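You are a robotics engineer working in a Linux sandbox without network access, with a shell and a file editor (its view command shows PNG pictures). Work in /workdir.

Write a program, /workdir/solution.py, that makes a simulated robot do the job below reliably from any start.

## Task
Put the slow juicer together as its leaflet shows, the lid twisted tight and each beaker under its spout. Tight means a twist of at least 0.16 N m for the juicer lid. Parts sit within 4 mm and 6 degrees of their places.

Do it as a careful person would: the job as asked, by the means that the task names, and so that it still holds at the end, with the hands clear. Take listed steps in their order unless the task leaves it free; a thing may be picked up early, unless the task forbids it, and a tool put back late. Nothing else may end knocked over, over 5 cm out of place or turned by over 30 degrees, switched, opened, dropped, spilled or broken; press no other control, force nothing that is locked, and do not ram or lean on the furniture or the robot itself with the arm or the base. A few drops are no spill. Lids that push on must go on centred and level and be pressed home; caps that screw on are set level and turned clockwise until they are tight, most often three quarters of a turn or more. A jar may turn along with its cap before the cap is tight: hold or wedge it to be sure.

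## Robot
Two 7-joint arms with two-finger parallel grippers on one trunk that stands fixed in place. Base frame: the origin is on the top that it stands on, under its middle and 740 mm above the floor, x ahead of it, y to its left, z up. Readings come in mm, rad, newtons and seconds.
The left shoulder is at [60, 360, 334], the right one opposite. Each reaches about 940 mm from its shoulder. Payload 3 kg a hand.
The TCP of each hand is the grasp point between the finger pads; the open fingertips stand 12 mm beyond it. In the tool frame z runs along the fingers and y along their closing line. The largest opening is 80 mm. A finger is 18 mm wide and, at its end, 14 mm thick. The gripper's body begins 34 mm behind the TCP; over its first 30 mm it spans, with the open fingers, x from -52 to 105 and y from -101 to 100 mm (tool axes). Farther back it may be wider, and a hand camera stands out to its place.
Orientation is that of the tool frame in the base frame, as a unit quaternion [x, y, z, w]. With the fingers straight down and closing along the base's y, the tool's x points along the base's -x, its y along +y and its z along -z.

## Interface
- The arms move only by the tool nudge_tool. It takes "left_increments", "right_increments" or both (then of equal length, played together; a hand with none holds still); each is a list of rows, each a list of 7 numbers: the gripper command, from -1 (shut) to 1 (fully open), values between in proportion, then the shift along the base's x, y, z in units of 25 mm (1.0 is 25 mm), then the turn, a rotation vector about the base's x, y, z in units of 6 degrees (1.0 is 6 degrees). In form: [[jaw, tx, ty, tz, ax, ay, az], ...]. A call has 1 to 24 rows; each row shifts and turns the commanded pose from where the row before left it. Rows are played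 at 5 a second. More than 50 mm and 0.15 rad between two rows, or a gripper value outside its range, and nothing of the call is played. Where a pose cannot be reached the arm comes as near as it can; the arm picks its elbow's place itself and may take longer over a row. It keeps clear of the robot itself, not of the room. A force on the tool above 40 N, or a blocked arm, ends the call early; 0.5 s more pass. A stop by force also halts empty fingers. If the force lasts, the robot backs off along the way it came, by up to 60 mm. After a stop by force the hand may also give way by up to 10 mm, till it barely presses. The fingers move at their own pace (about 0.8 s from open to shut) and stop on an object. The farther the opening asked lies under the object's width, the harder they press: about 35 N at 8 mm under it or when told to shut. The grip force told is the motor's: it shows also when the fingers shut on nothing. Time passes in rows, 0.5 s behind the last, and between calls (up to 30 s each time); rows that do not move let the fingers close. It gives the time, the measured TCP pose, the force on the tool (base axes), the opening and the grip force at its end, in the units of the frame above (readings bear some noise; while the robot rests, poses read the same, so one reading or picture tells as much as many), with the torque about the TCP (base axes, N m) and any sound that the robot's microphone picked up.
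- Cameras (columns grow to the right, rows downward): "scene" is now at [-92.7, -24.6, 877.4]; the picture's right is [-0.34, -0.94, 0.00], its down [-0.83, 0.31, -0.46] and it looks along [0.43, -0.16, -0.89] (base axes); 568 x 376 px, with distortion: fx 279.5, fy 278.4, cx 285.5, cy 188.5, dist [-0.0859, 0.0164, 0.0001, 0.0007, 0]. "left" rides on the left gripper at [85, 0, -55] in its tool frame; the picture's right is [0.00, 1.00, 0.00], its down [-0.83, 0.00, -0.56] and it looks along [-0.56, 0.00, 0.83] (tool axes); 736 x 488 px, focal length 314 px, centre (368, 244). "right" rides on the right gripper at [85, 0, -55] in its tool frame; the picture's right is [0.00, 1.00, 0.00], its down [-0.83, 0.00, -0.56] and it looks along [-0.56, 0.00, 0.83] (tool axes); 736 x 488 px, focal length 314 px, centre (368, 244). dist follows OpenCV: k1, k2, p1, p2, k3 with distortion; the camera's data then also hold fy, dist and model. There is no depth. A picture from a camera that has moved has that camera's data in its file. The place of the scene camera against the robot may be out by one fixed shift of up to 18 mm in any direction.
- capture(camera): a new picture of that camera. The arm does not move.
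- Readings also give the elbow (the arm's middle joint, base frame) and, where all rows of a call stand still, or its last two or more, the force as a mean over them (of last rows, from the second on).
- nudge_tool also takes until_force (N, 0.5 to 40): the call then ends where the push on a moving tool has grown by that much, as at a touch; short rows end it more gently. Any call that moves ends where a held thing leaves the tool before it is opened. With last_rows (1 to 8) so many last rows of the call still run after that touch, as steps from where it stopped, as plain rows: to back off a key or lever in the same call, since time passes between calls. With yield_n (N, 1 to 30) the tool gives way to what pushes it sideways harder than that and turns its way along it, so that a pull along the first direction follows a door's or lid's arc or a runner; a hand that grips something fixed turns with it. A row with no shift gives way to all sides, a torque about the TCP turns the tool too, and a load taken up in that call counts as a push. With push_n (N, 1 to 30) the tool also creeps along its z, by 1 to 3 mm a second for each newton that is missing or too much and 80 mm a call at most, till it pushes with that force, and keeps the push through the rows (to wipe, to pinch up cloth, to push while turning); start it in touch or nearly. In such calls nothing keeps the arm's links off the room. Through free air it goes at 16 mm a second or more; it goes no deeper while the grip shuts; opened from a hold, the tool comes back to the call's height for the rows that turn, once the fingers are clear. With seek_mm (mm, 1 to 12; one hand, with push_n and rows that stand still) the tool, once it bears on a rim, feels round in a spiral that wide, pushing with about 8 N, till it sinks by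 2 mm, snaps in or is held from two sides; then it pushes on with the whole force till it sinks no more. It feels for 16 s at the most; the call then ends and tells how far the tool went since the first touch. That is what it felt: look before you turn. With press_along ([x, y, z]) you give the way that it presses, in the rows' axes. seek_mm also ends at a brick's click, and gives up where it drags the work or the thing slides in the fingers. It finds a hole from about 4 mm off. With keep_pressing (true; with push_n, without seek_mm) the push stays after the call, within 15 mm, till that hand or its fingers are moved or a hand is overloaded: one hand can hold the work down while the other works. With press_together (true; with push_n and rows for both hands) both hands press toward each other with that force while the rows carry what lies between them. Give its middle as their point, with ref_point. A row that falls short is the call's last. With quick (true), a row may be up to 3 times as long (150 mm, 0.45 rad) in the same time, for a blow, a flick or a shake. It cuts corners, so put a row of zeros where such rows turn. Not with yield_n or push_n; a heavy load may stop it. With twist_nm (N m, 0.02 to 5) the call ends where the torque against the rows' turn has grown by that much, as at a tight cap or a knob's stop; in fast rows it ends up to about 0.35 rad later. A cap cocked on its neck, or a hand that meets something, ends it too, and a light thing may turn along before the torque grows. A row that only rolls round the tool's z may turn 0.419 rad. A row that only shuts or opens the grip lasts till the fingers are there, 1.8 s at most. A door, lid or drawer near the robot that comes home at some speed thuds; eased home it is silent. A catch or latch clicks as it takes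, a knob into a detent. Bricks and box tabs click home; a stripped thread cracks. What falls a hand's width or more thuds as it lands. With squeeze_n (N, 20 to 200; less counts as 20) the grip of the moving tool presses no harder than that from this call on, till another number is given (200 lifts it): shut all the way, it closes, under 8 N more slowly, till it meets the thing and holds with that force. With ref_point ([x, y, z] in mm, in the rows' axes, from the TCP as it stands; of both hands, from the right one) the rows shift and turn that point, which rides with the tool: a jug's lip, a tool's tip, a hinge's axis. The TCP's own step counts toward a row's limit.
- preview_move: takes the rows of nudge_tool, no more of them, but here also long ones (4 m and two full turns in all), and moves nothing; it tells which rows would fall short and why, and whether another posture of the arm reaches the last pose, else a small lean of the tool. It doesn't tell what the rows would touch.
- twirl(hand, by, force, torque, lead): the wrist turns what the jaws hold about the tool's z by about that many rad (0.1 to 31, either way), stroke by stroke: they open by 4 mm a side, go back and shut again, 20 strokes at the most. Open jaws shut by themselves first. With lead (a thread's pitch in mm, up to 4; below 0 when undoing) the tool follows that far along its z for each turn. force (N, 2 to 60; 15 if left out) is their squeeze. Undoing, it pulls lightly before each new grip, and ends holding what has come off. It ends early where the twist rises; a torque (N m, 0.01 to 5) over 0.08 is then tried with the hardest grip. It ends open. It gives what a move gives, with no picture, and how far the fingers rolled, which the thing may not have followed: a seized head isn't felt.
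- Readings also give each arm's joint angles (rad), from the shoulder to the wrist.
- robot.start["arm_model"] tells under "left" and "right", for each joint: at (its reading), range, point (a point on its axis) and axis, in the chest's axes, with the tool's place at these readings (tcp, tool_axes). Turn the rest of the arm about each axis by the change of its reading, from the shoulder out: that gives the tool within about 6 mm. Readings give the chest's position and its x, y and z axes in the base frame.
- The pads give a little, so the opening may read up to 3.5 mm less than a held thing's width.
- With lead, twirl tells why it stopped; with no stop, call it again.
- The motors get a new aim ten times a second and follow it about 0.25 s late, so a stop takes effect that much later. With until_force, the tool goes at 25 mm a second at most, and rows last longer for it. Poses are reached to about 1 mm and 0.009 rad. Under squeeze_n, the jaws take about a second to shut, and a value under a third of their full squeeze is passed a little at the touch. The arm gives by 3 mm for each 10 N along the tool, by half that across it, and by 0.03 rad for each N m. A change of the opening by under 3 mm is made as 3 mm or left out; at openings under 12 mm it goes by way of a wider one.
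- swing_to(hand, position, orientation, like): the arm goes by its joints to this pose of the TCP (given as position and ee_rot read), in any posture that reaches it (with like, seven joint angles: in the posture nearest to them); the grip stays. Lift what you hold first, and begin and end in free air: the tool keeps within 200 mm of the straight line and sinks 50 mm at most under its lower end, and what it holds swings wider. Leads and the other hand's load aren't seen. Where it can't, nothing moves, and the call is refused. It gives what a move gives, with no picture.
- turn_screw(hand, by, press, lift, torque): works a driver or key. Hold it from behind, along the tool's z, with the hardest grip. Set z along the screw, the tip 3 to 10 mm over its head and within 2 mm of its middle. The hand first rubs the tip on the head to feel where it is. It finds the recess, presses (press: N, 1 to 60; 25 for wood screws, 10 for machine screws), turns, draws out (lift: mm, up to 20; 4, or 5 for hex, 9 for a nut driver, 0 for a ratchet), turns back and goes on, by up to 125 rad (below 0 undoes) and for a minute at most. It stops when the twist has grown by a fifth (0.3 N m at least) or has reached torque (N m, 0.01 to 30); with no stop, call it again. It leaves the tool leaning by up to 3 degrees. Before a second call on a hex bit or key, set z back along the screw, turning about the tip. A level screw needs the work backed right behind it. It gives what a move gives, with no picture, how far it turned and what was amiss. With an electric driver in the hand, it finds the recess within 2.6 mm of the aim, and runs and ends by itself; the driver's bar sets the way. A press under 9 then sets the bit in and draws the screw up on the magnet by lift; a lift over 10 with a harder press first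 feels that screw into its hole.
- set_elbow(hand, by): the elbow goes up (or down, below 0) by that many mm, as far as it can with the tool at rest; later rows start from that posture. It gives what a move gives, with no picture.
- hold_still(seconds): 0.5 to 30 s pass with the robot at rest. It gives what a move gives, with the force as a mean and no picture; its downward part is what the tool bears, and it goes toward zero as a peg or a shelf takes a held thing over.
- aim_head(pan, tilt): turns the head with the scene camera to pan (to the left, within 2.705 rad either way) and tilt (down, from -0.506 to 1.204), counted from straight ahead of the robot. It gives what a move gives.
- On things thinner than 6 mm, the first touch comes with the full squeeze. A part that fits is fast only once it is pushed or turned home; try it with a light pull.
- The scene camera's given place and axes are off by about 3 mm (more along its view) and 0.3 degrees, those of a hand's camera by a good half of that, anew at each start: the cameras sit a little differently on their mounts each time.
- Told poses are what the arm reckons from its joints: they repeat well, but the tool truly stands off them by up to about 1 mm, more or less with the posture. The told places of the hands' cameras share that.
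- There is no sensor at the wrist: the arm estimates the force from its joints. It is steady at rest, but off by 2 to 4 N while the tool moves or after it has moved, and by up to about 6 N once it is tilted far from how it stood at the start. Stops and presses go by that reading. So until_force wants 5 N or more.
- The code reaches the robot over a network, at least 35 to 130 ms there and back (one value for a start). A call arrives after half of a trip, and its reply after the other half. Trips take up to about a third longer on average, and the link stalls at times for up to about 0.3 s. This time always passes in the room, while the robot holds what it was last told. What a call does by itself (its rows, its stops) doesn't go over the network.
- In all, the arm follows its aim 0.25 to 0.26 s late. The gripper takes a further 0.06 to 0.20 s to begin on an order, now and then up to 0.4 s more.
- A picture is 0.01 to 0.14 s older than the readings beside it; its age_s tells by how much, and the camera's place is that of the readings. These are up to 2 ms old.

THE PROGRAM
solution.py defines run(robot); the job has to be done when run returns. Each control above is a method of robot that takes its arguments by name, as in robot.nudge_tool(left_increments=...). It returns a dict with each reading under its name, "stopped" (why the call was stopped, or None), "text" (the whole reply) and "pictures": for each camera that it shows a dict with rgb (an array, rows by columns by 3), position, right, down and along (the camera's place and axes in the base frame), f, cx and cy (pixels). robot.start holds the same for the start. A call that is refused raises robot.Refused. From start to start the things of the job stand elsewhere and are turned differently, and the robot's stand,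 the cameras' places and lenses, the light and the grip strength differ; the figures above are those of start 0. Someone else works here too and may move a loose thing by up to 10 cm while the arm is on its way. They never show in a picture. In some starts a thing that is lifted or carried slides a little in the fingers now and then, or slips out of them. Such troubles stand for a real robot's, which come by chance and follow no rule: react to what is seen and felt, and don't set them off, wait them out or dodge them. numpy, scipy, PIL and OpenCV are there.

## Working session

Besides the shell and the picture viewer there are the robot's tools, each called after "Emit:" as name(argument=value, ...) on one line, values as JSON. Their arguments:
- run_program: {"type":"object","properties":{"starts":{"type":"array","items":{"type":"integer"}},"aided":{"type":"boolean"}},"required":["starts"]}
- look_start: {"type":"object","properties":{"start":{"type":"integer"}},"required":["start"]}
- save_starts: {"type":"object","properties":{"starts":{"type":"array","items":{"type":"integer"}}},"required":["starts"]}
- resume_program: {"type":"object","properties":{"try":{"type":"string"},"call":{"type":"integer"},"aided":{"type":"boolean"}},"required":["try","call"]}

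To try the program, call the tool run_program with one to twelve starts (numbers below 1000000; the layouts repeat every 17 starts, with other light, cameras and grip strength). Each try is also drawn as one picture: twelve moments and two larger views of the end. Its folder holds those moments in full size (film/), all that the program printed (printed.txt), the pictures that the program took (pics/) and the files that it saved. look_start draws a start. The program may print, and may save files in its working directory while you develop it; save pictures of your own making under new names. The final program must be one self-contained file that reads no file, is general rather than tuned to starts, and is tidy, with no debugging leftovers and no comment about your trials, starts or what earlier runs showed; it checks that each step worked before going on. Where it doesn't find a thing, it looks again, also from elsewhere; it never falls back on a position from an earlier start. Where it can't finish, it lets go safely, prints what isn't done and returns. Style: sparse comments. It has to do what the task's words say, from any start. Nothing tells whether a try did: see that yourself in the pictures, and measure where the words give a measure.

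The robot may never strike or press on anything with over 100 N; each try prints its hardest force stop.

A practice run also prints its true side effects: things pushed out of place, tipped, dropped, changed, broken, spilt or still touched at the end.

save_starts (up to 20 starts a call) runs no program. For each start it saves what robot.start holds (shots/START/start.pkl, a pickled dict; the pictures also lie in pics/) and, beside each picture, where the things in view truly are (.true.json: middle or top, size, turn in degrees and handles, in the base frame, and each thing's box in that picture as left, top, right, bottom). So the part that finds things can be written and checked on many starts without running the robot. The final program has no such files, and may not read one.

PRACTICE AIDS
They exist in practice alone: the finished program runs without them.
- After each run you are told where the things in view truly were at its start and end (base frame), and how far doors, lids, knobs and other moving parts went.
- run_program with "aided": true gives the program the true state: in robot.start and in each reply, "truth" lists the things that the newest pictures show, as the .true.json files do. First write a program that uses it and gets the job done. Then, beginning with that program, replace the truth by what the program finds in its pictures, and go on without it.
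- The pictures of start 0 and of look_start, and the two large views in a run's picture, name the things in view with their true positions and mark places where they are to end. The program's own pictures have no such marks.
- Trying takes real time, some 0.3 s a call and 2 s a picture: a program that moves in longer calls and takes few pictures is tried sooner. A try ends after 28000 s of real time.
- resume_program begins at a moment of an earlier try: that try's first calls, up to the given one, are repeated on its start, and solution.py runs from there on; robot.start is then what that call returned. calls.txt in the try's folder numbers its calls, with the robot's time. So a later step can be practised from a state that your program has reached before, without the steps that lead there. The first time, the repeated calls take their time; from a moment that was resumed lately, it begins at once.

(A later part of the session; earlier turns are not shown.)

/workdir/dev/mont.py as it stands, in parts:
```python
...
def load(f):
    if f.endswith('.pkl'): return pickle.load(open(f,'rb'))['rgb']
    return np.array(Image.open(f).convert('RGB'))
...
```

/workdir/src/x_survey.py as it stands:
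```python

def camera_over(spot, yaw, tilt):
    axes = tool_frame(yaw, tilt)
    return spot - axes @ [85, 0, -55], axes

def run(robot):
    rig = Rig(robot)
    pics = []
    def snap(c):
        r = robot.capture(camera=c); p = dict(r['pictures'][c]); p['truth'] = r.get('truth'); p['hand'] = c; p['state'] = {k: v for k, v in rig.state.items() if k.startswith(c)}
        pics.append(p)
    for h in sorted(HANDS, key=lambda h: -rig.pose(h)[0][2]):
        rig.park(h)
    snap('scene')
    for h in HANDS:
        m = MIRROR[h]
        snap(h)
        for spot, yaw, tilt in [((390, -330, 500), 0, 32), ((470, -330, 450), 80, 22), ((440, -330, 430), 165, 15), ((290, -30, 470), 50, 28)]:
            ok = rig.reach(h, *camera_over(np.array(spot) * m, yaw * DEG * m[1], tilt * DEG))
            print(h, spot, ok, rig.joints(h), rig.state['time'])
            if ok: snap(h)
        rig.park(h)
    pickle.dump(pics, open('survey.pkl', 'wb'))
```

Emit:
run_program(starts=[0,1,2,3,4,5,6,7,8], aided=true)

```text
start 0: the program ran to its end; ended at 35 s after 23 calls; force stops 0; side effects: none; picture: runs/011_start0/film.png
truly, at the start (base frame, mm): juicer base middle [359.0, -185.0, 67.0], turned -90.0 degrees; juice beaker middle [476.0, 270.0, 38.0], turned -67.0 degrees; foam strainer middle [169.0, 264.0, 12.0], turned -3.0 degrees; pulp beaker middle [323.0, 280.0, 40.0], turned 107.0 degrees; shaft seal middle [107.0, -72.0, 5.0], turned 42.0 degrees; wiper cage middle [210.0, 137.0, 29.0], turned -166.0 degrees; sieve cone middle [165.0, -249.0, 35.0], turned -173.0 degrees; juicing bowl middle [383.0, 113.0, 25.0], turned -85.0 degrees; hopper middle [607.0, -465.0, 18.0], turned 50.0 degrees; juicer lid middle [437.0, -428.0, 46.0], turned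 122.0 degrees; juicer leaflet middle [636.0, 85.0, 133.0], turned -90.0 degrees
truly, at the end (base frame, mm): juicer base middle [359.0, -185.0, 67.0], turned -90.0 degrees; juice beaker middle [476.0, 270.0, 38.0], turned -67.0 degrees; foam strainer middle [169.0, 264.0, 12.0], turned -3.0 degrees; pulp beaker middle [323.0, 280.0, 40.0], turned 107.0 degrees; shaft seal middle [107.0, -72.0, 5.0], turned 42.0 degrees; wiper cage middle [210.0, 137.0, 29.0], turned -166.0 degrees; pusher middle [299.0, -714.0, 41.0], turned -171.0 degrees; sieve cone middle [165.0, -249.0, 35.0], turned -173.0 degrees; auger middle [106.0, -511.0, 37.0], turned 147.0 degrees; juicing bowl middle [383.0, 113.0, 25.0], turned -85.0 degrees; hopper middle [607.0, -465.0, 18.0], turned 50.0 degrees; juicer lid middle [437.0, -428.0, 46.0], turned 122.0 degrees
left (390, -330, 500) True [-0.27 -0.21  0.3   2.06  0.07  1.85  0.01] 6.2
left (470, -330, 450) True [ 0.21 -0.28  0.13  2.27 -0.31  1.35 -0.96] 8.6
left (440, -330, 430) True [ 0.16 -0.94  0.04  2.85 -0.09  0.98 -2.65] 11.8
left (290, -30, 470) True [-0.46 -0.04  1.38  1.9   0.06  1.74  0.03] 16.5
right (390, -330, 500) True [-0.26 -0.21  0.29  2.06  0.07  1.84  0.01] 21.6
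right (470, -330, 450) True [ 0.21 -0.28  0.13  2.27 -0.31  1.35 -0.96] 24.0
right (440, -330, 430) True [ 0.15 -0.94  0.05  2.85 -0.09  0.99 -2.65] 27.2
right (290, -30, 470) True [-0.49 -0.07  1.4   1.91  0.07  1.73  0.02] 31.9

start 1: the program ran to its end; ended at 35 s after 23 calls; force stops 0; side effects: none; picture: runs/011_start1/film.png
truly, at the start (base frame, mm): juicer base middle [336.0, 35.0, 67.0], turned -177.0 degrees; juice beaker middle [460.0, 499.0, 38.0], turned -50.0 degrees; foam strainer middle [264.0, 245.0, 12.0], turned 75.0 degrees; pulp beaker middle [215.0, 583.0, 40.0], turned -58.0 degrees; shaft seal middle [123.0, 174.0, 5.0], turned -101.0 degrees; pusher middle [385.0, -345.0, 41.0], turned -126.0 degrees; sieve cone middle [256.0, -202.0, 35.0], turned 150.0 degrees; auger middle [292.0, -328.0, 37.0], turned 6.0 degrees; juicing bowl middle [405.0, 254.0, 25.0], turned -85.0 degrees; hopper middle [526.0, -326.0, 18.0], turned -26.0 degrees; juicer lid middle [502.0, -180.0, 46.0], turned -92.0 degrees; juicer leaflet middle [625.0, 322.0, 133.0], turned -88.0 degrees
truly, at the end (base frame, mm): juicer base middle [336.0, 35.0, 67.0], turned -177.0 degrees; juice beaker middle [460.0, 499.0, 38.0], turned -50.0 degrees; foam strainer middle [264.0, 245.0, 12.0], turned 75.0 degrees; pulp beaker middle [215.0, 583.0, 40.0], turned -58.0 degrees; shaft seal middle [123.0, 174.0, 5.0], turned -101.0 degrees; wiper cage middle [201.0, 439.0, 29.0], turned -106.0 degrees; pusher middle [385.0, -345.0, 41.0], turned -126.0 degrees; sieve cone middle [256.0, -202.0, 35.0], turned 150.0 degrees; auger middle [292.0, -328.0, 37.0], turned 6.0 degrees; juicing bowl middle [405.0, 254.0, 25.0], turned -85.0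 degrees; hopper middle [526.0, -326.0, 18.0], turned -26.0 degrees; juicer lid middle [502.0, -180.0, 46.0], turned -92.0 degrees
left (390, -330, 500) True [-0.26 -0.21  0.29  2.06  0.07  1.84  0.01] 6.2
left (470, -330, 450) True [ 0.22 -0.28  0.12  2.27 -0.31  1.35 -0.97] 8.5
left (440, -330, 430) True [ 0.15 -0.94  0.04  2.85 -0.09  0.99 -2.65] 11.7
left (290, -30, 470) True [-0.5  -0.06  1.41  1.91  0.07  1.73  0.02] 16.3
right (390, -330, 500) True [-0.25 -0.21  0.28  2.06  0.07  1.85  0.02] 21.1
right (470, -330, 450) True [ 0.21 -0.28  0.13  2.27 -0.31  1.35 -0.97] 23.4
right (440, -330, 430) True [ 0.16 -0.94  0.04  2.85 -0.09  0.99 -2.65] 26.8
right (290, -30, 470) True [-0.51 -0.05  1.42  1.9   0.06  1.74  0.02] 31.4

start 2: the program ran to its end; ended at 33 s after 23 calls; force stops 0; side effects: none; picture: runs/011_start2/film.png
truly, at the start (base frame, mm): juicer base middle [459.0, -40.0, 67.0], turned 6.0 degrees; juice beaker middle [415.0, 419.0, 38.0], turned -35.0 degrees; foam strainer middle [373.0, 517.0, 12.0], turned -100.0 degrees; pulp beaker middle [263.0, 415.0, 40.0], turned 73.0 degrees; shaft seal middle [233.0, -9.0, 5.0], turned -20.0 degrees; wiper cage middle [95.0, 192.0, 29.0], turned 27.0 degrees; pusher middle [336.0, -419.0, 41.0], turned 116.0 degrees; sieve cone middle [229.0, -293.0, 35.0], turned -88.0 degrees; auger middle [185.0, -159.0, 37.0], turned 167.0 degrees; juicing bowl middle [413.0, 199.0, 25.0], turned -111.0 degrees; hopper middle [458.0, -464.0, 18.0], turned -12.0 degrees; juicer lid middle [517.0, -274.0, 46.0], turned 125.0 degrees; juicer leaflet middle [636.0, 285.0, 133.0], turned -90.0 degrees
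truly, at the end (base frame, mm): juicer base middle [459.0, -40.0, 67.0], turned 6.0 degrees; juice beaker middle [415.0, 419.0, 38.0], turned -35.0 degrees; foam strainer middle [373.0, 517.0, 12.0], turned -100.0 degrees; pulp beaker middle [263.0, 415.0, 40.0], turned 73.0 degrees; shaft seal middle [233.0, -9.0, 5.0], turned -20.0 degrees; wiper cage middle [95.0, 192.0, 29.0], turned 27.0 degrees; pusher middle [336.0, -419.0, 41.0], turned 116.0 degrees; sieve cone middle [229.0, -293.0, 35.0], turned -88.0 degrees; auger middle [185.0, -159.0, 37.0], turned 167.0 degrees; juicing bowl middle [413.0, 199.0, 25.0], turned -111.0 degrees; hopper middle [458.0, -464.0, 18.0], turned -12.0 degrees; juicer lid middle [517.0, -274.0, 46.0], turned 125.0 degrees
left (390, -330, 500) True [-0.26 -0.21  0.3   2.06  0.07  1.85  0.01] 5.8
left (470, -330, 450) True [ 0.2  -0.28  0.13  2.27 -0.3   1.35 -0.97] 8.0
left (440, -330, 430) True [ 0.16 -0.94  0.04  2.85 -0.09  0.99 -2.65] 11.1
left (290, -30, 470) True [-0.49 -0.05  1.4   1.91  0.07  1.73  0.02] 15.6
right (390, -330, 500) True [-0.26 -0.21  0.29  2.06  0.07  1.84  0.01] 20.3
right (470, -330, 450) True [ 0.21 -0.28  0.12  2.27 -0.31  1.35 -0.97] 22.4
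right (440, -330, 430) True [ 0.16 -0.94  0.04  2.85 -0.09  0.99 -2.65] 25.5
right (290, -30, 470) True [-0.5  -0.06  1.41  1.91  0.07  1.73  0.02] 30.0

start 3: the program ran to its end; ended at 34 s after 23 calls; force stops 0; side effects: none; picture: runs/011_start3/film.png
truly, at the start (base frame, mm): juicer base middle [220.0, -98.0, 67.0], turned 175.0 degrees; juice beaker middle [133.0, 184.0, 38.0], turned -74.0 degrees; foam strainer middle [221.0, 432.0, 12.0], turned 141.0 degrees; pulp beaker middle [352.0, 330.0, 40.0], turned 91.0 degrees; shaft seal middle [182.0, 73.0, 5.0], turned 82.0 degrees; wiper cage middle [287.0, 230.0, 29.0], turned -90.0 degrees; pusher middle [384.0, -299.0, 41.0], turned -43.0 degrees; sieve cone middle [491.0, -486.0, 35.0], turned 59.0 degrees; auger middle [195.0, -393.0, 37.0], turned -59.0 degrees; juicing bowl middle [437.0, 167.0, 25.0], turned -87.0 degrees; hopper middle [314.0, -484.0, 18.0], turned 147.0 degrees; juicer lid middle [566.0, -187.0, 46.0], turned -130.0 degrees; juicer leaflet middle [629.0, 173.0, 133.0], turned -91.0 degrees
truly, at the end (base frame, mm): juicer base middle [220.0, -98.0, 67.0], turned 175.0 degrees; juice beaker middle [133.0, 184.0, 38.0], turned -74.0 degrees; foam strainer middle [221.0, 432.0, 12.0], turned 141.0 degrees; pulp beaker middle [352.0, 330.0, 40.0], turned 91.0 degrees; shaft seal middle [182.0, 73.0, 5.0], turned 82.0 degrees; wiper cage middle [287.0, 230.0, 29.0], turned -90.0 degrees; pusher middle [384.0, -299.0, 41.0], turned -43.0 degrees; sieve cone middle [491.0, -486.0, 35.0], turned 59.0 degrees; auger middle [195.0, -393.0, 37.0], turned -59.0 degrees; juicing bowl middle [437.0, 167.0, 25.0], turned -87.0 degrees; hopper middle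 [314.0, -484.0, 18.0], turned 147.0 degrees; juicer lid middle [566.0, -187.0, 46.0], turned -130.0 degrees
left (390, -330, 500) True [-0.27 -0.21  0.3   2.06  0.07  1.84  0.01] 5.7
left (470, -330, 450) True [ 0.2  -0.28  0.13  2.27 -0.3   1.35 -0.97] 8.1
left (440, -330, 430) True [ 0.15 -0.94  0.04  2.85 -0.09  0.99 -2.65] 11.3
left (290, -30, 470) True [-0.46 -0.04  1.38  1.9   0.05  1.74  0.04] 15.8
right (390, -330, 500) True [-0.26 -0.21  0.29  2.06  0.07  1.85  0.01] 20.5
right (470, -330, 450) True [ 0.22 -0.28  0.12  2.27 -0.31  1.35 -0.97] 22.7
right (440, -330, 430) True [ 0.16 -0.94  0.04  2.85 -0.09  0.99 -2.65] 25.8
right (290, -30, 470) True [-0.52 -0.05  1.43  1.9   0.06  1.74  0.03] 30.3

start 4: the program ran to its end; ended at 33 s after 23 calls; force stops 0; side effects: none; picture: runs/011_start4/film.png
truly, at the start (base frame, mm): juicer base middle [409.0, -72.0, 67.0], turned -97.0 degrees; juice beaker middle [462.0, 340.0, 38.0], turned 77.0 degrees; foam strainer middle [310.0, 442.0, 12.0], turned 172.0 degrees; pulp beaker middle [378.0, 330.0, 40.0], turned -90.0 degrees; shaft seal middle [272.0, 352.0, 5.0], turned -11.0 degrees; wiper cage middle [187.0, 203.0, 29.0], turned 67.0 degrees; pusher middle [302.0, -318.0, 41.0], turned 175.0 degrees; sieve cone middle [216.0, -100.0, 35.0], turned 64.0 degrees; auger middle [301.0, -399.0, 37.0], turned -106.0 degrees; juicing bowl middle [393.0, 207.0, 25.0], turned 176.0 degrees; hopper middle [474.0, -546.0, 18.0], turned -109.0 degrees; juicer lid middle [430.0, -332.0, 46.0], turned 106.0 degrees; juicer leaflet middle [636.0, 185.0, 133.0], turned -90.0 degrees
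truly, at the end (base frame, mm): juicer base middle [409.0, -72.0, 67.0], turned -97.0 degrees; juice beaker middle [462.0, 340.0, 38.0], turned 77.0 degrees; foam strainer middle [310.0, 442.0, 12.0], turned 172.0 degrees; pulp beaker middle [378.0, 330.0, 40.0], turned -90.0 degrees; shaft seal middle [272.0, 352.0, 5.0], turned -11.0 degrees; wiper cage middle [187.0, 203.0, 29.0], turned 67.0 degrees; pusher middle [302.0, -318.0, 41.0], turned 175.0 degrees; sieve cone middle [216.0, -100.0, 35.0], turned 64.0 degrees; auger middle [301.0, -399.0, 37.0], turned -106.0 degrees; juicing bowl middle [393.0, 207.0, 25.0], turned 176.0 degrees; hopper middle [474.0, -546.0, 18.0], turned -109.0 degrees; juicer lid middle [430.0, -332.0, 46.0], turned 106.0 degrees
left (390, -330, 500) True [-0.26 -0.21  0.3   2.06  0.07  1.84  0.01] 5.9
left (470, -330, 450) True [ 0.21 -0.28  0.13  2.27 -0.31  1.35 -0.97] 8.0
left (440, -330, 430) True [ 0.16 -0.93  0.04  2.85 -0.09  0.99 -2.65] 11.1
left (290, -30, 470) True [-0.48 -0.04  1.4   1.9   0.06  1.73  0.04] 15.5
right (390, -330, 500) True [-0.26 -0.21  0.29  2.06  0.07  1.85  0.01] 20.1
right (470, -330, 450) True [ 0.21 -0.28  0.13  2.27 -0.31  1.35 -0.97] 22.2
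right (440, -330, 430) True [ 0.16 -0.93  0.04  2.85 -0.09  0.99 -2.65] 25.3
right (290, -30, 470) True [-0.47 -0.03  1.4   1.9   0.05  1.74  0.04] 29.7

start 5: the program ran to its end; ended at 35 s after 23 calls; force stops 0; side effects: none; picture: runs/011_start5/film.png
truly, at the start (base frame, mm): juicer base middle [209.0, 66.0, 67.0], turned 92.0 degrees; juice beaker middle [445.0, 549.0, 38.0], turned 173.0 degrees; foam strainer middle [443.0, 188.0, 12.0], turned 83.0 degrees; pulp beaker middle [256.0, 574.0, 40.0], turned 10.0 degrees; shaft seal middle [527.0, -16.0, 5.0], turned 169.0 degrees; wiper cage middle [220.0, 322.0, 29.0], turned -96.0 degrees; pusher middle [518.0, -246.0, 41.0], turned -9.0 degrees; sieve cone middle [334.0, -194.0, 35.0], turned -108.0 degrees; auger middle [625.0, 29.0, 37.0], turned 108.0 degrees; juicing bowl middle [432.0, 367.0, 25.0], turned -86.0 degrees; hopper middle [356.0, -384.0, 18.0], turned -98.0 degrees; juicer lid middle [402.0, 54.0, 46.0], turned -170.0 degrees; juicer leaflet middle [624.0, 312.0, 133.0], turned -90.0 degrees
truly, at the end (base frame, mm): juicer base middle [209.0, 66.0, 67.0], turned 92.0 degrees; juice beaker middle [445.0, 549.0, 38.0], turned 173.0 degrees; foam strainer middle [443.0, 188.0, 12.0], turned 83.0 degrees; pulp beaker middle [256.0, 574.0, 40.0], turned 10.0 degrees; shaft seal middle [527.0, -16.0, 5.0], turned 169.0 degrees; wiper cage middle [220.0, 322.0, 29.0], turned -96.0 degrees; pusher middle [518.0, -246.0, 41.0], turned -9.0 degrees; sieve cone middle [334.0, -194.0, 35.0], turned -108.0 degrees; auger middle [625.0, 29.0, 37.0], turned 108.0 degrees; juicing bowl middle [432.0, 367.0, 25.0], turned -86.0 degrees; hopper middle [356.0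, -384.0, 18.0], turned -98.0 degrees; juicer lid middle [402.0, 54.0, 46.0], turned -170.0 degrees
left (390, -330, 500) True [-0.25 -0.21  0.28  2.06  0.07  1.85  0.01] 6.1
left (470, -330, 450) True [ 0.21 -0.28  0.13  2.27 -0.3   1.35 -0.97] 8.4
left (440, -330, 430) True [ 0.16 -0.93  0.04  2.85 -0.09  0.99 -2.65] 11.7
left (290, -30, 470) True [-0.46 -0.05  1.38  1.91  0.07  1.73  0.02] 16.3
right (390, -330, 500) True [-0.26 -0.21  0.29  2.06  0.07  1.85  0.01] 21.3
right (470, -330, 450) True [ 0.21 -0.28  0.13  2.27 -0.31  1.35 -0.97] 23.6
right (440, -330, 430) True [ 0.15 -0.93  0.05  2.85 -0.09  0.99 -2.65] 26.9
right (290, -30, 470) True [-0.49 -0.06  1.4   1.9   0.07  1.73  0.02] 31.5

start 6: the program ran to its end; ended at 34 s after 23 calls; force stops 0; side effects: none; picture: runs/011_start6/film.png
truly, at the start (base frame, mm): juicer base middle [373.0, -220.0, 67.0], turned 6.0 degrees; juice beaker middle [437.0, 345.0, 38.0], turned -5.0 degrees; foam strainer middle [307.0, 211.0, 12.0], turned -123.0 degrees; pulp beaker middle [282.0, 328.0, 40.0], turned 109.0 degrees; shaft seal middle [96.0, 233.0, 5.0], turned 3.0 degrees; wiper cage middle [238.0, 43.0, 29.0], turned -75.0 degrees; sieve cone middle [300.0, -443.0, 35.0], turned 22.0 degrees; juicing bowl middle [444.0, 82.0, 25.0], turned -95.0 degrees; hopper middle [417.0, -587.0, 18.0], turned 150.0 degrees; juicer lid middle [503.0, -446.0, 46.0], turned -1.0 degrees; juicer leaflet middle [636.0, 85.0, 133.0], turned -90.0 degrees
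truly, at the end (base frame, mm): juicer base middle [373.0, -220.0, 67.0], turned 6.0 degrees; juice beaker middle [437.0, 345.0, 38.0], turned -5.0 degrees; foam strainer middle [307.0, 211.0, 12.0], turned -123.0 degrees; pulp beaker middle [282.0, 328.0, 40.0], turned 109.0 degrees; shaft seal middle [96.0, 233.0, 5.0], turned 3.0 degrees; wiper cage middle [238.0, 43.0, 29.0], turned -75.0 degrees; sieve cone middle [300.0, -443.0, 35.0], turned 22.0 degrees; auger middle [85.0, -496.0, 37.0], turned 116.0 degrees; juicing bowl middle [444.0, 82.0, 25.0], turned -95.0 degrees; hopper middle [417.0, -587.0, 18.0], turned 150.0 degrees; juicer lid middle [503.0, -446.0, 46.0], turned -1.0 degrees
left (390, -330, 500) True [-0.26 -0.21  0.3   2.06  0.07  1.85  0.01] 5.7
left (470, -330, 450) True [ 0.21 -0.28  0.12  2.27 -0.31  1.35 -0.97] 7.9
left (440, -330, 430) True [ 0.16 -0.94  0.04  2.85 -0.09  0.99 -2.65] 11.1
left (290, -30, 470) True [-0.46 -0.05  1.38  1.91  0.07  1.73  0.02] 15.6
right (390, -330, 500) True [-0.26 -0.21  0.29  2.06  0.07  1.84  0.01] 20.3
right (470, -330, 450) True [ 0.2  -0.28  0.13  2.27 -0.3   1.35 -0.97] 22.5
right (440, -330, 430) True [ 0.15 -0.94  0.05  2.85 -0.09  0.99 -2.65] 25.6
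right (290, -30, 470) True [-0.54 -0.05  1.46  1.9   0.06  1.74  0.03] 30.3

start 7: the program ran to its end; ended at 35 s after 23 calls; force stops 0; side effects: none; picture: runs/011_start7/film.png
truly, at the start (base frame, mm): juicer base middle [351.0, -156.0, 67.0], turned -92.0 degrees; juice beaker middle [465.0, 317.0, 38.0], turned 160.0 degrees; foam strainer middle [212.0, 38.0, 12.0], turned 175.0 degrees; pulp beaker middle [312.0, 317.0, 40.0], turned 153.0 degrees; shaft seal middle [208.0, -79.0, 5.0], turned 8.0 degrees; wiper cage middle [135.0, 160.0, 29.0], turned -1.0 degrees; pusher middle [145.0, -255.0, 41.0], turned -129.0 degrees; auger middle [365.0, -459.0, 37.0], turned -130.0 degrees; juicing bowl middle [416.0, 129.0, 25.0], turned 3.0 degrees; hopper middle [444.0, -562.0, 18.0], turned -99.0 degrees; juicer lid middle [539.0, -276.0, 46.0], turned 102.0 degrees; juicer leaflet middle [636.0, 85.0, 133.0], turned -90.0 degrees
truly, at the end (base frame, mm): juicer base middle [351.0, -156.0, 67.0], turned -92.0 degrees; juice beaker middle [465.0, 317.0, 38.0], turned 160.0 degrees; foam strainer middle [212.0, 38.0, 12.0], turned 175.0 degrees; pulp beaker middle [312.0, 317.0, 40.0], turned 153.0 degrees; shaft seal middle [208.0, -79.0, 5.0], turned 8.0 degrees; wiper cage middle [135.0, 160.0, 29.0], turned -1.0 degrees; pusher middle [145.0, -255.0, 41.0], turned -129.0 degrees; sieve cone middle [100.0, -499.0, 35.0], turned 9.0 degrees; auger middle [365.0, -459.0, 37.0], turned -130.0 degrees; juicing bowl middle [416.0, 129.0, 25.0], turned 3.0 degrees; hopper middle [444.0, -562.0, 18.0], turned -99.0 degrees; juicer lid middle [539.0, -276.0, 46.0], turned 102.0 degrees
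left (390, -330, 500) True [-0.25 -0.21  0.29  2.06  0.07  1.84  0.01] 6.0
left (470, -330, 450) True [ 0.21 -0.28  0.12  2.27 -0.31  1.35 -0.97] 8.3
left (440, -330, 430) True [ 0.16 -0.94  0.04  2.85 -0.09  0.99 -2.65] 11.6
left (290, -30, 470) True [-0.45 -0.05  1.37  1.91  0.06  1.73  0.03] 16.2
right (390, -330, 500) True [-0.25 -0.21  0.29  2.06  0.07  1.84  0.01] 21.1
right (470, -330, 450) True [ 0.21 -0.28  0.12  2.27 -0.31  1.35 -0.97] 23.4
right (440, -330, 430) True [ 0.16 -0.94  0.04  2.85 -0.09  0.99 -2.65] 26.7
right (290, -30, 470) True [-0.48 -0.04  1.4   1.9   0.06  1.74  0.03] 31.3

start 8: the program ran to its end; ended at 34 s after 23 calls; force stops 0; side effects: none; picture: runs/011_start8/film.png
truly, at the start (base frame, mm): juicer base middle [372.0, -85.0, 67.0], turned -90.0 degrees; juice beaker middle [378.0, 430.0, 38.0], turned -124.0 degrees; foam strainer middle [225.0, 379.0, 12.0], turned 19.0 degrees; pulp beaker middle [477.0, 399.0, 40.0], turned 5.0 degrees; shaft seal middle [295.0, 119.0, 5.0], turned -79.0 degrees; wiper cage middle [169.0, 231.0, 29.0], turned -32.0 degrees; pusher middle [198.0, -272.0, 41.0], turned -98.0 degrees; sieve cone middle [172.0, -59.0, 35.0], turned -123.0 degrees; auger middle [259.0, -431.0, 37.0], turned -180.0 degrees; juicing bowl middle [421.0, 196.0, 25.0], turned -87.0 degrees; hopper middle [501.0, -437.0, 18.0], turned -21.0 degrees; juicer lid middle [565.0, -260.0, 46.0], turned -151.0 degrees; juicer leaflet middle [636.0, 185.0, 133.0], turned -90.0 degrees
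truly, at the end (base frame, mm): juicer base middle [372.0, -85.0, 67.0], turned -90.0 degrees; juice beaker middle [378.0, 430.0, 38.0], turned -124.0 degrees; foam strainer middle [225.0, 379.0, 12.0], turned 19.0 degrees; pulp beaker middle [477.0, 399.0, 40.0], turned 5.0 degrees; shaft seal middle [295.0, 119.0, 5.0], turned -79.0 degrees; wiper cage middle [169.0, 231.0, 29.0], turned -32.0 degrees; pusher middle [198.0, -272.0, 41.0], turned -98.0 degrees; sieve cone middle [172.0, -59.0, 35.0], turned -123.0 degrees; auger middle [259.0, -431.0, 37.0], turned -180.0 degrees; juicing bowl middle [421.0, 196.0, 25.0], turned -87.0 degrees; hopper middle [501.0, -437.0, 18.0], turned -21.0 degrees; juicer lid middle [565.0, -260.0, 46.0], turned -151.0 degrees
left (390, -330, 500) True [-0.25 -0.21  0.29  2.06  0.07  1.84  0.01] 5.9
left (470, -330, 450) True [ 0.2  -0.28  0.13  2.27 -0.3   1.35 -0.97] 8.2
left (440, -330, 430) True [ 0.16 -0.94  0.04  2.85 -0.09  0.98 -2.65] 11.4
left (290, -30, 470) True [-0.48 -0.05  1.4   1.9   0.06  1.73  0.03] 16.0
right (390, -330, 500) True [-0.26 -0.21  0.29  2.06  0.07  1.84  0.01] 20.8
right (470, -330, 450) True [ 0.2  -0.28  0.14  2.27 -0.3   1.35 -0.97] 23.0
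right (440, -330, 430) True [ 0.16 -0.94  0.04  2.85 -0.09  0.99 -2.66] 26.1
right (290, -30, 470) True [-0.52 -0.02  1.44  1.9   0.04  1.74  0.05] 30.6
```

```bash
ls /workdir/runs
```

```text
002_start1
003_start0
004_start8
006_start8
007_start3
007_start7
008_start3
008_start7
009_start15
010_start7
011_start0
011_start1
011_start2
011_start3
011_start4
011_start5
011_start6
011_start7
011_start8
```

```bash
cd /workdir; cat > src/dbg.py <<'E'


import pickle
np.set_printoptions(precision=2, suppress=True, linewidth=200)


def debug(*a):
    with open("debug.txt", "a") as f:
        print(*[round(float(v), 2) if isinstance(v, float) else v for v in a], file=f)
E
sed -i 's/print(h, spot/debug(h, spot/' src/x_survey.py; cat src/a_head.py src/dbg.py src/c_kin.py src/d_rig.py src/x_survey.py > solution.py
```

```text
(no output)
```

Emit:
run_program(starts=[9,10,11,12,13,14,15,16], aided=true)

```text
start 9: the program ran to its end; ended at 35 s after 23 calls; force stops 0; side effects: none; picture: runs/012_start9/film.png
truly, at the start (base frame, mm): juicer base middle [372.0, 15.0, 67.0], turned -90.0 degrees; juice beaker middle [453.0, 451.0, 38.0], turned -166.0 degrees; foam strainer middle [252.0, 244.0, 12.0], turned -64.0 degrees; pulp beaker middle [298.0, 500.0, 40.0], turned 53.0 degrees; shaft seal middle [191.0, 65.0, 5.0], turned 130.0 degrees; wiper cage middle [285.0, 364.0, 29.0], turned -80.0 degrees; pusher middle [334.0, -416.0, 41.0], turned 32.0 degrees; sieve cone middle [175.0, -60.0, 35.0], turned -168.0 degrees; auger middle [183.0, -276.0, 37.0], turned 20.0 degrees; juicing bowl middle [457.0, 280.0, 25.0], turned -90.0 degrees; hopper middle [277.0, -259.0, 18.0], turned 2.0 degrees; juicer lid middle [600.0, -23.0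, 46.0], turned 73.0 degrees; juicer leaflet middle [636.0, 285.0, 133.0], turned -90.0 degrees
truly, at the end (base frame, mm): juicer base middle [372.0, 15.0, 67.0], turned -90.0 degrees; juice beaker middle [453.0, 451.0, 38.0], turned -166.0 degrees; foam strainer middle [252.0, 244.0, 12.0], turned -64.0 degrees; pulp beaker middle [298.0, 500.0, 40.0], turned 53.0 degrees; shaft seal middle [191.0, 65.0, 5.0], turned 130.0 degrees; wiper cage middle [285.0, 364.0, 29.0], turned -80.0 degrees; pusher middle [334.0, -416.0, 41.0], turned 32.0 degrees; sieve cone middle [175.0, -60.0, 35.0], turned -168.0 degrees; auger middle [183.0, -276.0, 37.0], turned 20.0 degrees; juicing bowl middle [457.0, 280.0, 25.0], turned -90.0 degrees; hopper middle [277.0, -259.0, 18.0], turned 2.0 degrees; juicer lid middle [600.0, -23.0, 46.0], turned 73.0 degrees

start 10: the program ran to its end; ended at 34 s after 23 calls; force stops 0; side effects: none; picture: runs/012_start10/film.png
truly, at the start (base frame, mm): juicer base middle [408.0, -181.0, 67.0], turned 90.0 degrees; juice beaker middle [433.0, 309.0, 38.0], turned 66.0 degrees; foam strainer middle [174.0, 237.0, 12.0], turned -49.0 degrees; pulp beaker middle [278.0, 295.0, 40.0], turned 151.0 degrees; shaft seal middle [224.0, -75.0, 5.0], turned -157.0 degrees; wiper cage middle [231.0, 90.0, 29.0], turned -116.0 degrees; pusher middle [252.0, -290.0, 41.0], turned 144.0 degrees; sieve cone middle [248.0, -195.0, 35.0], turned -93.0 degrees; auger middle [271.0, -559.0, 37.0], turned 160.0 degrees; juicing bowl middle [440.0, 90.0, 25.0], turned -90.0 degrees; hopper middle [538.0, -629.0, 18.0], turned 13.0 degrees; juicer lid middle [441.0, -464.0, 46.0], turned -167.0 degrees; juicer leaflet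 middle [621.0, 91.0, 133.0], turned -90.0 degrees
truly, at the end (base frame, mm): juicer base middle [408.0, -181.0, 67.0], turned 90.0 degrees; juice beaker middle [433.0, 309.0, 38.0], turned 66.0 degrees; foam strainer middle [174.0, 237.0, 12.0], turned -49.0 degrees; pulp beaker middle [278.0, 295.0, 40.0], turned 151.0 degrees; shaft seal middle [224.0, -75.0, 5.0], turned -157.0 degrees; wiper cage middle [231.0, 90.0, 29.0], turned -116.0 degrees; pusher middle [252.0, -290.0, 41.0], turned 144.0 degrees; sieve cone middle [248.0, -195.0, 35.0], turned -93.0 degrees; auger middle [271.0, -559.0, 37.0], turned 160.0 degrees; juicing bowl middle [440.0, 90.0, 25.0], turned -90.0 degrees; hopper middle [538.0, -629.0, 18.0], turned 13.0 degrees; juicer lid middle [441.0, -464.0, 46.0], turned -167.0 degrees

start 11: the program ran to its end; ended at 37 s after 23 calls; force stops 0; side effects: none; picture: runs/012_start11/film.png
truly, at the start (base frame, mm): juicer base middle [269.0, -146.0, 67.0], turned 173.0 degrees; juice beaker middle [318.0, 35.0, 38.0], turned -176.0 degrees; foam strainer middle [296.0, 242.0, 12.0], turned 62.0 degrees; pulp beaker middle [372.0, 353.0, 40.0], turned 58.0 degrees; shaft seal middle [99.0, 243.0, 5.0], turned -14.0 degrees; wiper cage middle [156.0, 62.0, 29.0], turned 57.0 degrees; pusher middle [384.0, -555.0, 41.0], turned -22.0 degrees; sieve cone middle [235.0, -340.0, 35.0], turned 108.0 degrees; auger middle [277.0, -498.0, 37.0], turned -153.0 degrees; juicing bowl middle [440.0, 90.0, 25.0], turned -90.0 degrees; hopper middle [368.0, -696.0, 18.0], turned 172.0 degrees; juicer lid middle [585.0, -401.0, 46.0], turned 68.0 degrees; juicer leaflet middle [630.0, 10.0, 133.0], turned -89.0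 degrees
truly, at the end (base frame, mm): juicer base middle [269.0, -146.0, 67.0], turned 173.0 degrees; juice beaker middle [318.0, 35.0, 38.0], turned -176.0 degrees; foam strainer middle [296.0, 242.0, 12.0], turned 62.0 degrees; pulp beaker middle [372.0, 353.0, 40.0], turned 58.0 degrees; shaft seal middle [99.0, 243.0, 5.0], turned -14.0 degrees; wiper cage middle [156.0, 62.0, 29.0], turned 57.0 degrees; pusher middle [384.0, -555.0, 41.0], turned -22.0 degrees; sieve cone middle [235.0, -340.0, 35.0], turned 108.0 degrees; auger middle [277.0, -498.0, 37.0], turned -153.0 degrees; juicing bowl middle [440.0, 90.0, 25.0], turned -90.0 degrees; hopper middle [368.0, -696.0, 18.0], turned 172.0 degrees; juicer lid middle [585.0, -401.0, 46.0], turned 68.0 degrees

start 12: the program ran to its end; ended at 34 s after 23 calls; force stops 0; side effects: none; picture: runs/012_start12/film.png
truly, at the start (base frame, mm): juicer base middle [381.0, -190.0, 67.0], turned -97.0 degrees; juice beaker middle [429.0, 297.0, 38.0], turned -62.0 degrees; foam strainer middle [112.0, 210.0, 12.0], turned -1.0 degrees; pulp beaker middle [317.0, 355.0, 40.0], turned -62.0 degrees; shaft seal middle [217.0, -44.0, 5.0], turned 10.0 degrees; wiper cage middle [293.0, 119.0, 29.0], turned -88.0 degrees; pusher middle [256.0, -580.0, 41.0], turned 94.0 degrees; sieve cone middle [164.0, -213.0, 35.0], turned -53.0 degrees; auger middle [275.0, -476.0, 37.0], turned 105.0 degrees; juicing bowl middle [437.0, 113.0, 25.0], turned -92.0 degrees; hopper middle [551.0, -589.0, 18.0], turned 156.0 degrees; juicer lid middle [409.0, -439.0, 46.0], turned 162.0 degrees; juicer leaflet middle [626.0, 76.0, 133.0], turned -88.0 degrees
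truly, at the end (base frame, mm): juicer base middle [381.0, -190.0, 67.0], turned -97.0 degrees; juice beaker middle [429.0, 297.0, 38.0], turned -62.0 degrees; foam strainer middle [112.0, 210.0, 12.0], turned -1.0 degrees; pulp beaker middle [317.0, 355.0, 40.0], turned -62.0 degrees; shaft seal middle [217.0, -44.0, 5.0], turned 10.0 degrees; wiper cage middle [293.0, 119.0, 29.0], turned -88.0 degrees; pusher middle [256.0, -580.0, 41.0], turned 94.0 degrees; sieve cone middle [164.0, -213.0, 35.0], turned -53.0 degrees; auger middle [275.0, -476.0, 37.0], turned 105.0 degrees; juicing bowl middle [437.0, 113.0, 25.0], turned -92.0 degrees; hopper middle [551.0, -589.0, 18.0], turned 156.0 degrees; juicer lid middle [409.0, -439.0, 46.0], turned 162.0 degrees

start 13: the program ran to its end; ended at 33 s after 23 calls; force stops 0; side effects: none; picture: runs/012_start13/film.png
truly, at the start (base frame, mm): juicer base middle [321.0, -223.0, 67.0], turned -2.0 degrees; juice beaker middle [313.0, 26.0, 38.0], turned -117.0 degrees; foam strainer middle [173.0, 229.0, 12.0], turned -22.0 degrees; pulp beaker middle [244.0, 341.0, 40.0], turned 13.0 degrees; shaft seal middle [296.0, 181.0, 5.0], turned 177.0 degrees; wiper cage middle [147.0, -41.0, 29.0], turned 148.0 degrees; sieve cone middle [201.0, -391.0, 35.0], turned 143.0 degrees; juicing bowl middle [440.0, 90.0, 25.0], turned -90.0 degrees; hopper middle [466.0, -634.0, 18.0], turned 135.0 degrees; juicer lid middle [518.0, -436.0, 46.0], turned 59.0 degrees; juicer leaflet middle [627.0, 99.0, 133.0], turned -89.0 degrees
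truly, at the end (base frame, mm): juicer base middle [321.0, -223.0, 67.0], turned -2.0 degrees; juice beaker middle [313.0, 26.0, 38.0], turned -117.0 degrees; foam strainer middle [173.0, 229.0, 12.0], turned -22.0 degrees; pulp beaker middle [244.0, 341.0, 40.0], turned 13.0 degrees; shaft seal middle [296.0, 181.0, 5.0], turned 177.0 degrees; wiper cage middle [147.0, -41.0, 29.0], turned 148.0 degrees; pusher middle [211.0, -563.0, 41.0], turned 110.0 degrees; sieve cone middle [201.0, -391.0, 35.0], turned 143.0 degrees; auger middle [313.0, -680.0, 37.0], turned 2.0 degrees; juicing bowl middle [440.0, 90.0, 25.0], turned -90.0 degrees; hopper middle [466.0, -634.0, 18.0], turned 135.0 degrees; juicer lid middle [518.0, -436.0, 46.0], turned 59.0 degrees

start 14: the program ran to its end; ended at 32 s after 23 calls; force stops 0; side effects: none; picture: runs/012_start14/film.png
truly, at the start (base frame, mm): juicer base middle [366.0, 23.0, 67.0], turned -89.0 degrees; juice beaker middle [374.0, 451.0, 38.0], turned 155.0 degrees; foam strainer middle [154.0, 236.0, 12.0], turned 22.0 degrees; pulp beaker middle [264.0, 487.0, 40.0], turned -5.0 degrees; shaft seal middle [224.0, -84.0, 5.0], turned 47.0 degrees; wiper cage middle [304.0, 313.0, 29.0], turned 88.0 degrees; pusher middle [465.0, -421.0, 41.0], turned 24.0 degrees; sieve cone middle [168.0, 57.0, 35.0], turned 47.0 degrees; auger middle [189.0, -217.0, 37.0], turned -130.0 degrees; juicing bowl middle [440.0, 290.0, 25.0], turned -90.0 degrees; hopper middle [277.0, -419.0, 18.0], turned -72.0 degrees; juicer lid middle [475.0, -246.0, 46.0], turned 77.0 degrees; juicer leaflet middle [628.0, 278.0, 133.0], turned -89.0 degrees
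truly, at the end (base frame, mm): juicer base middle [366.0, 23.0, 67.0], turned -89.0 degrees; juice beaker middle [374.0, 451.0, 38.0], turned 155.0 degrees; foam strainer middle [154.0, 236.0, 12.0], turned 22.0 degrees; pulp beaker middle [264.0, 487.0, 40.0], turned -5.0 degrees; shaft seal middle [224.0, -84.0, 5.0], turned 47.0 degrees; wiper cage middle [304.0, 313.0, 29.0], turned 88.0 degrees; pusher middle [465.0, -421.0, 41.0], turned 24.0 degrees; sieve cone middle [168.0, 57.0, 35.0], turned 47.0 degrees; auger middle [189.0, -217.0, 37.0], turned -130.0 degrees; juicing bowl middle [440.0, 290.0, 25.0], turned -90.0 degrees; hopper middle [277.0, -419.0, 18.0], turned -72.0 degrees; juicer lid middle [475.0, -246.0, 46.0], turned 77.0 degrees

start 15: the program ran to its end; ended at 36 s after 23 calls; force stops 0; side effects: none; picture: runs/012_start15/film.png
truly, at the start (base frame, mm): juicer base middle [411.0, -170.0, 67.0], turned -100.0 degrees; juice beaker middle [451.0, 267.0, 38.0], turned -1.0 degrees; foam strainer middle [166.0, 102.0, 12.0], turned -179.0 degrees; pulp beaker middle [349.0, 260.0, 40.0], turned 122.0 degrees; shaft seal middle [130.0, -53.0, 5.0], turned -174.0 degrees; wiper cage middle [142.0, 203.0, 29.0], turned 87.0 degrees; pusher middle [394.0, -682.0, 41.0], turned 1.0 degrees; sieve cone middle [290.0, -447.0, 35.0], turned -163.0 degrees; auger middle [139.0, -158.0, 37.0], turned -73.0 degrees; juicing bowl middle [401.0, 99.0, 25.0], turned -92.0 degrees; hopper middle [606.0, -520.0, 18.0], turned 73.0 degrees; juicer lid middle [466.0, -467.0, 46.0], turned -180.0 degrees; juicer leaflet middle [636.0, 85.0, 133.0], turned -90.0 degrees
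truly, at the end (base frame, mm): juicer base middle [411.0, -170.0, 67.0], turned -100.0 degrees; juice beaker middle [451.0, 267.0, 38.0], turned -1.0 degrees; foam strainer middle [166.0, 102.0, 12.0], turned -179.0 degrees; pulp beaker middle [349.0, 260.0, 40.0], turned 122.0 degrees; shaft seal middle [130.0, -53.0, 5.0], turned -174.0 degrees; wiper cage middle [142.0, 203.0, 29.0], turned 87.0 degrees; pusher middle [394.0, -682.0, 41.0], turned 1.0 degrees; sieve cone middle [290.0, -447.0, 35.0], turned -163.0 degrees; auger middle [139.0, -158.0, 37.0], turned -73.0 degrees; juicing bowl middle [401.0, 99.0, 25.0], turned -92.0 degrees; hopper middle [606.0, -520.0, 18.0], turned 73.0 degrees; juicer lid middle [466.0, -467.0, 46.0], turned -180.0 degrees

start 16: the program ran to its end; ended at 33 s after 23 calls; force stops 0; side effects: none; picture: runs/012_start16/film.png
truly, at the start (base frame, mm): juicer base middle [423.0, -76.0, 67.0], turned -94.0 degrees; juice beaker middle [255.0, 364.0, 38.0], turned 57.0 degrees; foam strainer middle [70.0, 227.0, 12.0], turned 15.0 degrees; pulp beaker middle [388.0, 442.0, 40.0], turned -26.0 degrees; shaft seal middle [185.0, -112.0, 5.0], turned 10.0 degrees; wiper cage middle [190.0, 156.0, 29.0], turned -106.0 degrees; pusher middle [208.0, -308.0, 41.0], turned 22.0 degrees; sieve cone middle [179.0, -9.0, 35.0], turned -169.0 degrees; auger middle [320.0, -308.0, 37.0], turned 156.0 degrees; juicing bowl middle [407.0, 217.0, 25.0], turned -93.0 degrees; juicer lid middle [467.0, -374.0, 46.0], turned 17.0 degrees; juicer leaflet middle [636.0, 185.0, 133.0], turned -90.0 degrees
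truly, at the end (base frame, mm): juicer base middle [423.0, -76.0, 67.0], turned -94.0 degrees; juice beaker middle [255.0, 364.0, 38.0], turned 57.0 degrees; foam strainer middle [70.0, 227.0, 12.0], turned 15.0 degrees; pulp beaker middle [388.0, 442.0, 40.0], turned -26.0 degrees; shaft seal middle [185.0, -112.0, 5.0], turned 10.0 degrees; wiper cage middle [190.0, 156.0, 29.0], turned -106.0 degrees; pusher middle [208.0, -308.0, 41.0], turned 22.0 degrees; sieve cone middle [179.0, -9.0, 35.0], turned -169.0 degrees; auger middle [320.0, -308.0, 37.0], turned 156.0 degrees; juicing bowl middle [407.0, 217.0, 25.0], turned -93.0 degrees; hopper middle [188.0, -597.0, 18.0], turned -128.0 degrees; juicer lid middle [467.0, -374.0, 46.0], turned 17.0 degrees
```

```bash
cd /workdir; cat > dev/truth.py <<'E'
import pickle,glob,json,numpy as np
NAMES={'juice beaker':'juice','pulp beaker':'pulp','foam strainer':'strainer','juicing bowl':'bowl','shaft seal':'seal','wiper cage':'cage','sieve cone':'sieve','auger':'auger','juicer lid':'lid','hopper':'hopper','pusher':'pusher','juicer base':'base','juicer leaflet':'leaflet'}
if __name__=='__main__':
    L={}
    for s in range(17):
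        f=glob.glob(f'runs/01[12]_start{s}/survey.pkl')[0]
        T={}
        for p in pickle.load(open(f,'rb')):
            for t in p['truth']: T[NAMES[t['name']]]=[*t['centre'][:2],t['yaw']]
        b=T['bowl']; a=np.radians(b[2]); b[0]+=7.7*np.sin(a); b[1]-=7.7*np.cos(a)
        L[s]=T
        print(s,len(T),[(n,int(v[0]),int(v[1]),int(np.hypot(v[0]-60,abs(v[1])-360))) for n,v in T.items() if np.hypot(v[0]-60,abs(v[1])-360)<260 and np.hypot(v[0]-60,abs(v[1])+360)>770])
    json.dump(L,open('dev/layouts.json','w'))
E
python3 dev/truth.py
```

```text
0 13 [('auger', 106, -511, 157)]
1 13 [('cage', 201, 439, 161)]
2 13 [('pulp', 263, 415, 210)]
3 13 [('strainer', 221, 432, 176)]
4 13 [('auger', 301, -399, 244)]
5 13 []
6 13 [('sieve', 300, -443, 253), ('auger', 85, -496, 138)]
7 13 [('sieve', 100, -499, 144)]
8 13 [('auger', 259, -431, 211)]
9 13 []
10 13 []
11 13 [('auger', 277, -498, 257)]
12 13 [('auger', 275, -476, 244)]
13 13 [('pusher', 211, -563, 253)]
14 13 [('pulp', 264, 487, 240), ('hopper', 277, -419, 224)]
15 13 [('sieve', 290, -447, 245)]
16 13 []
```

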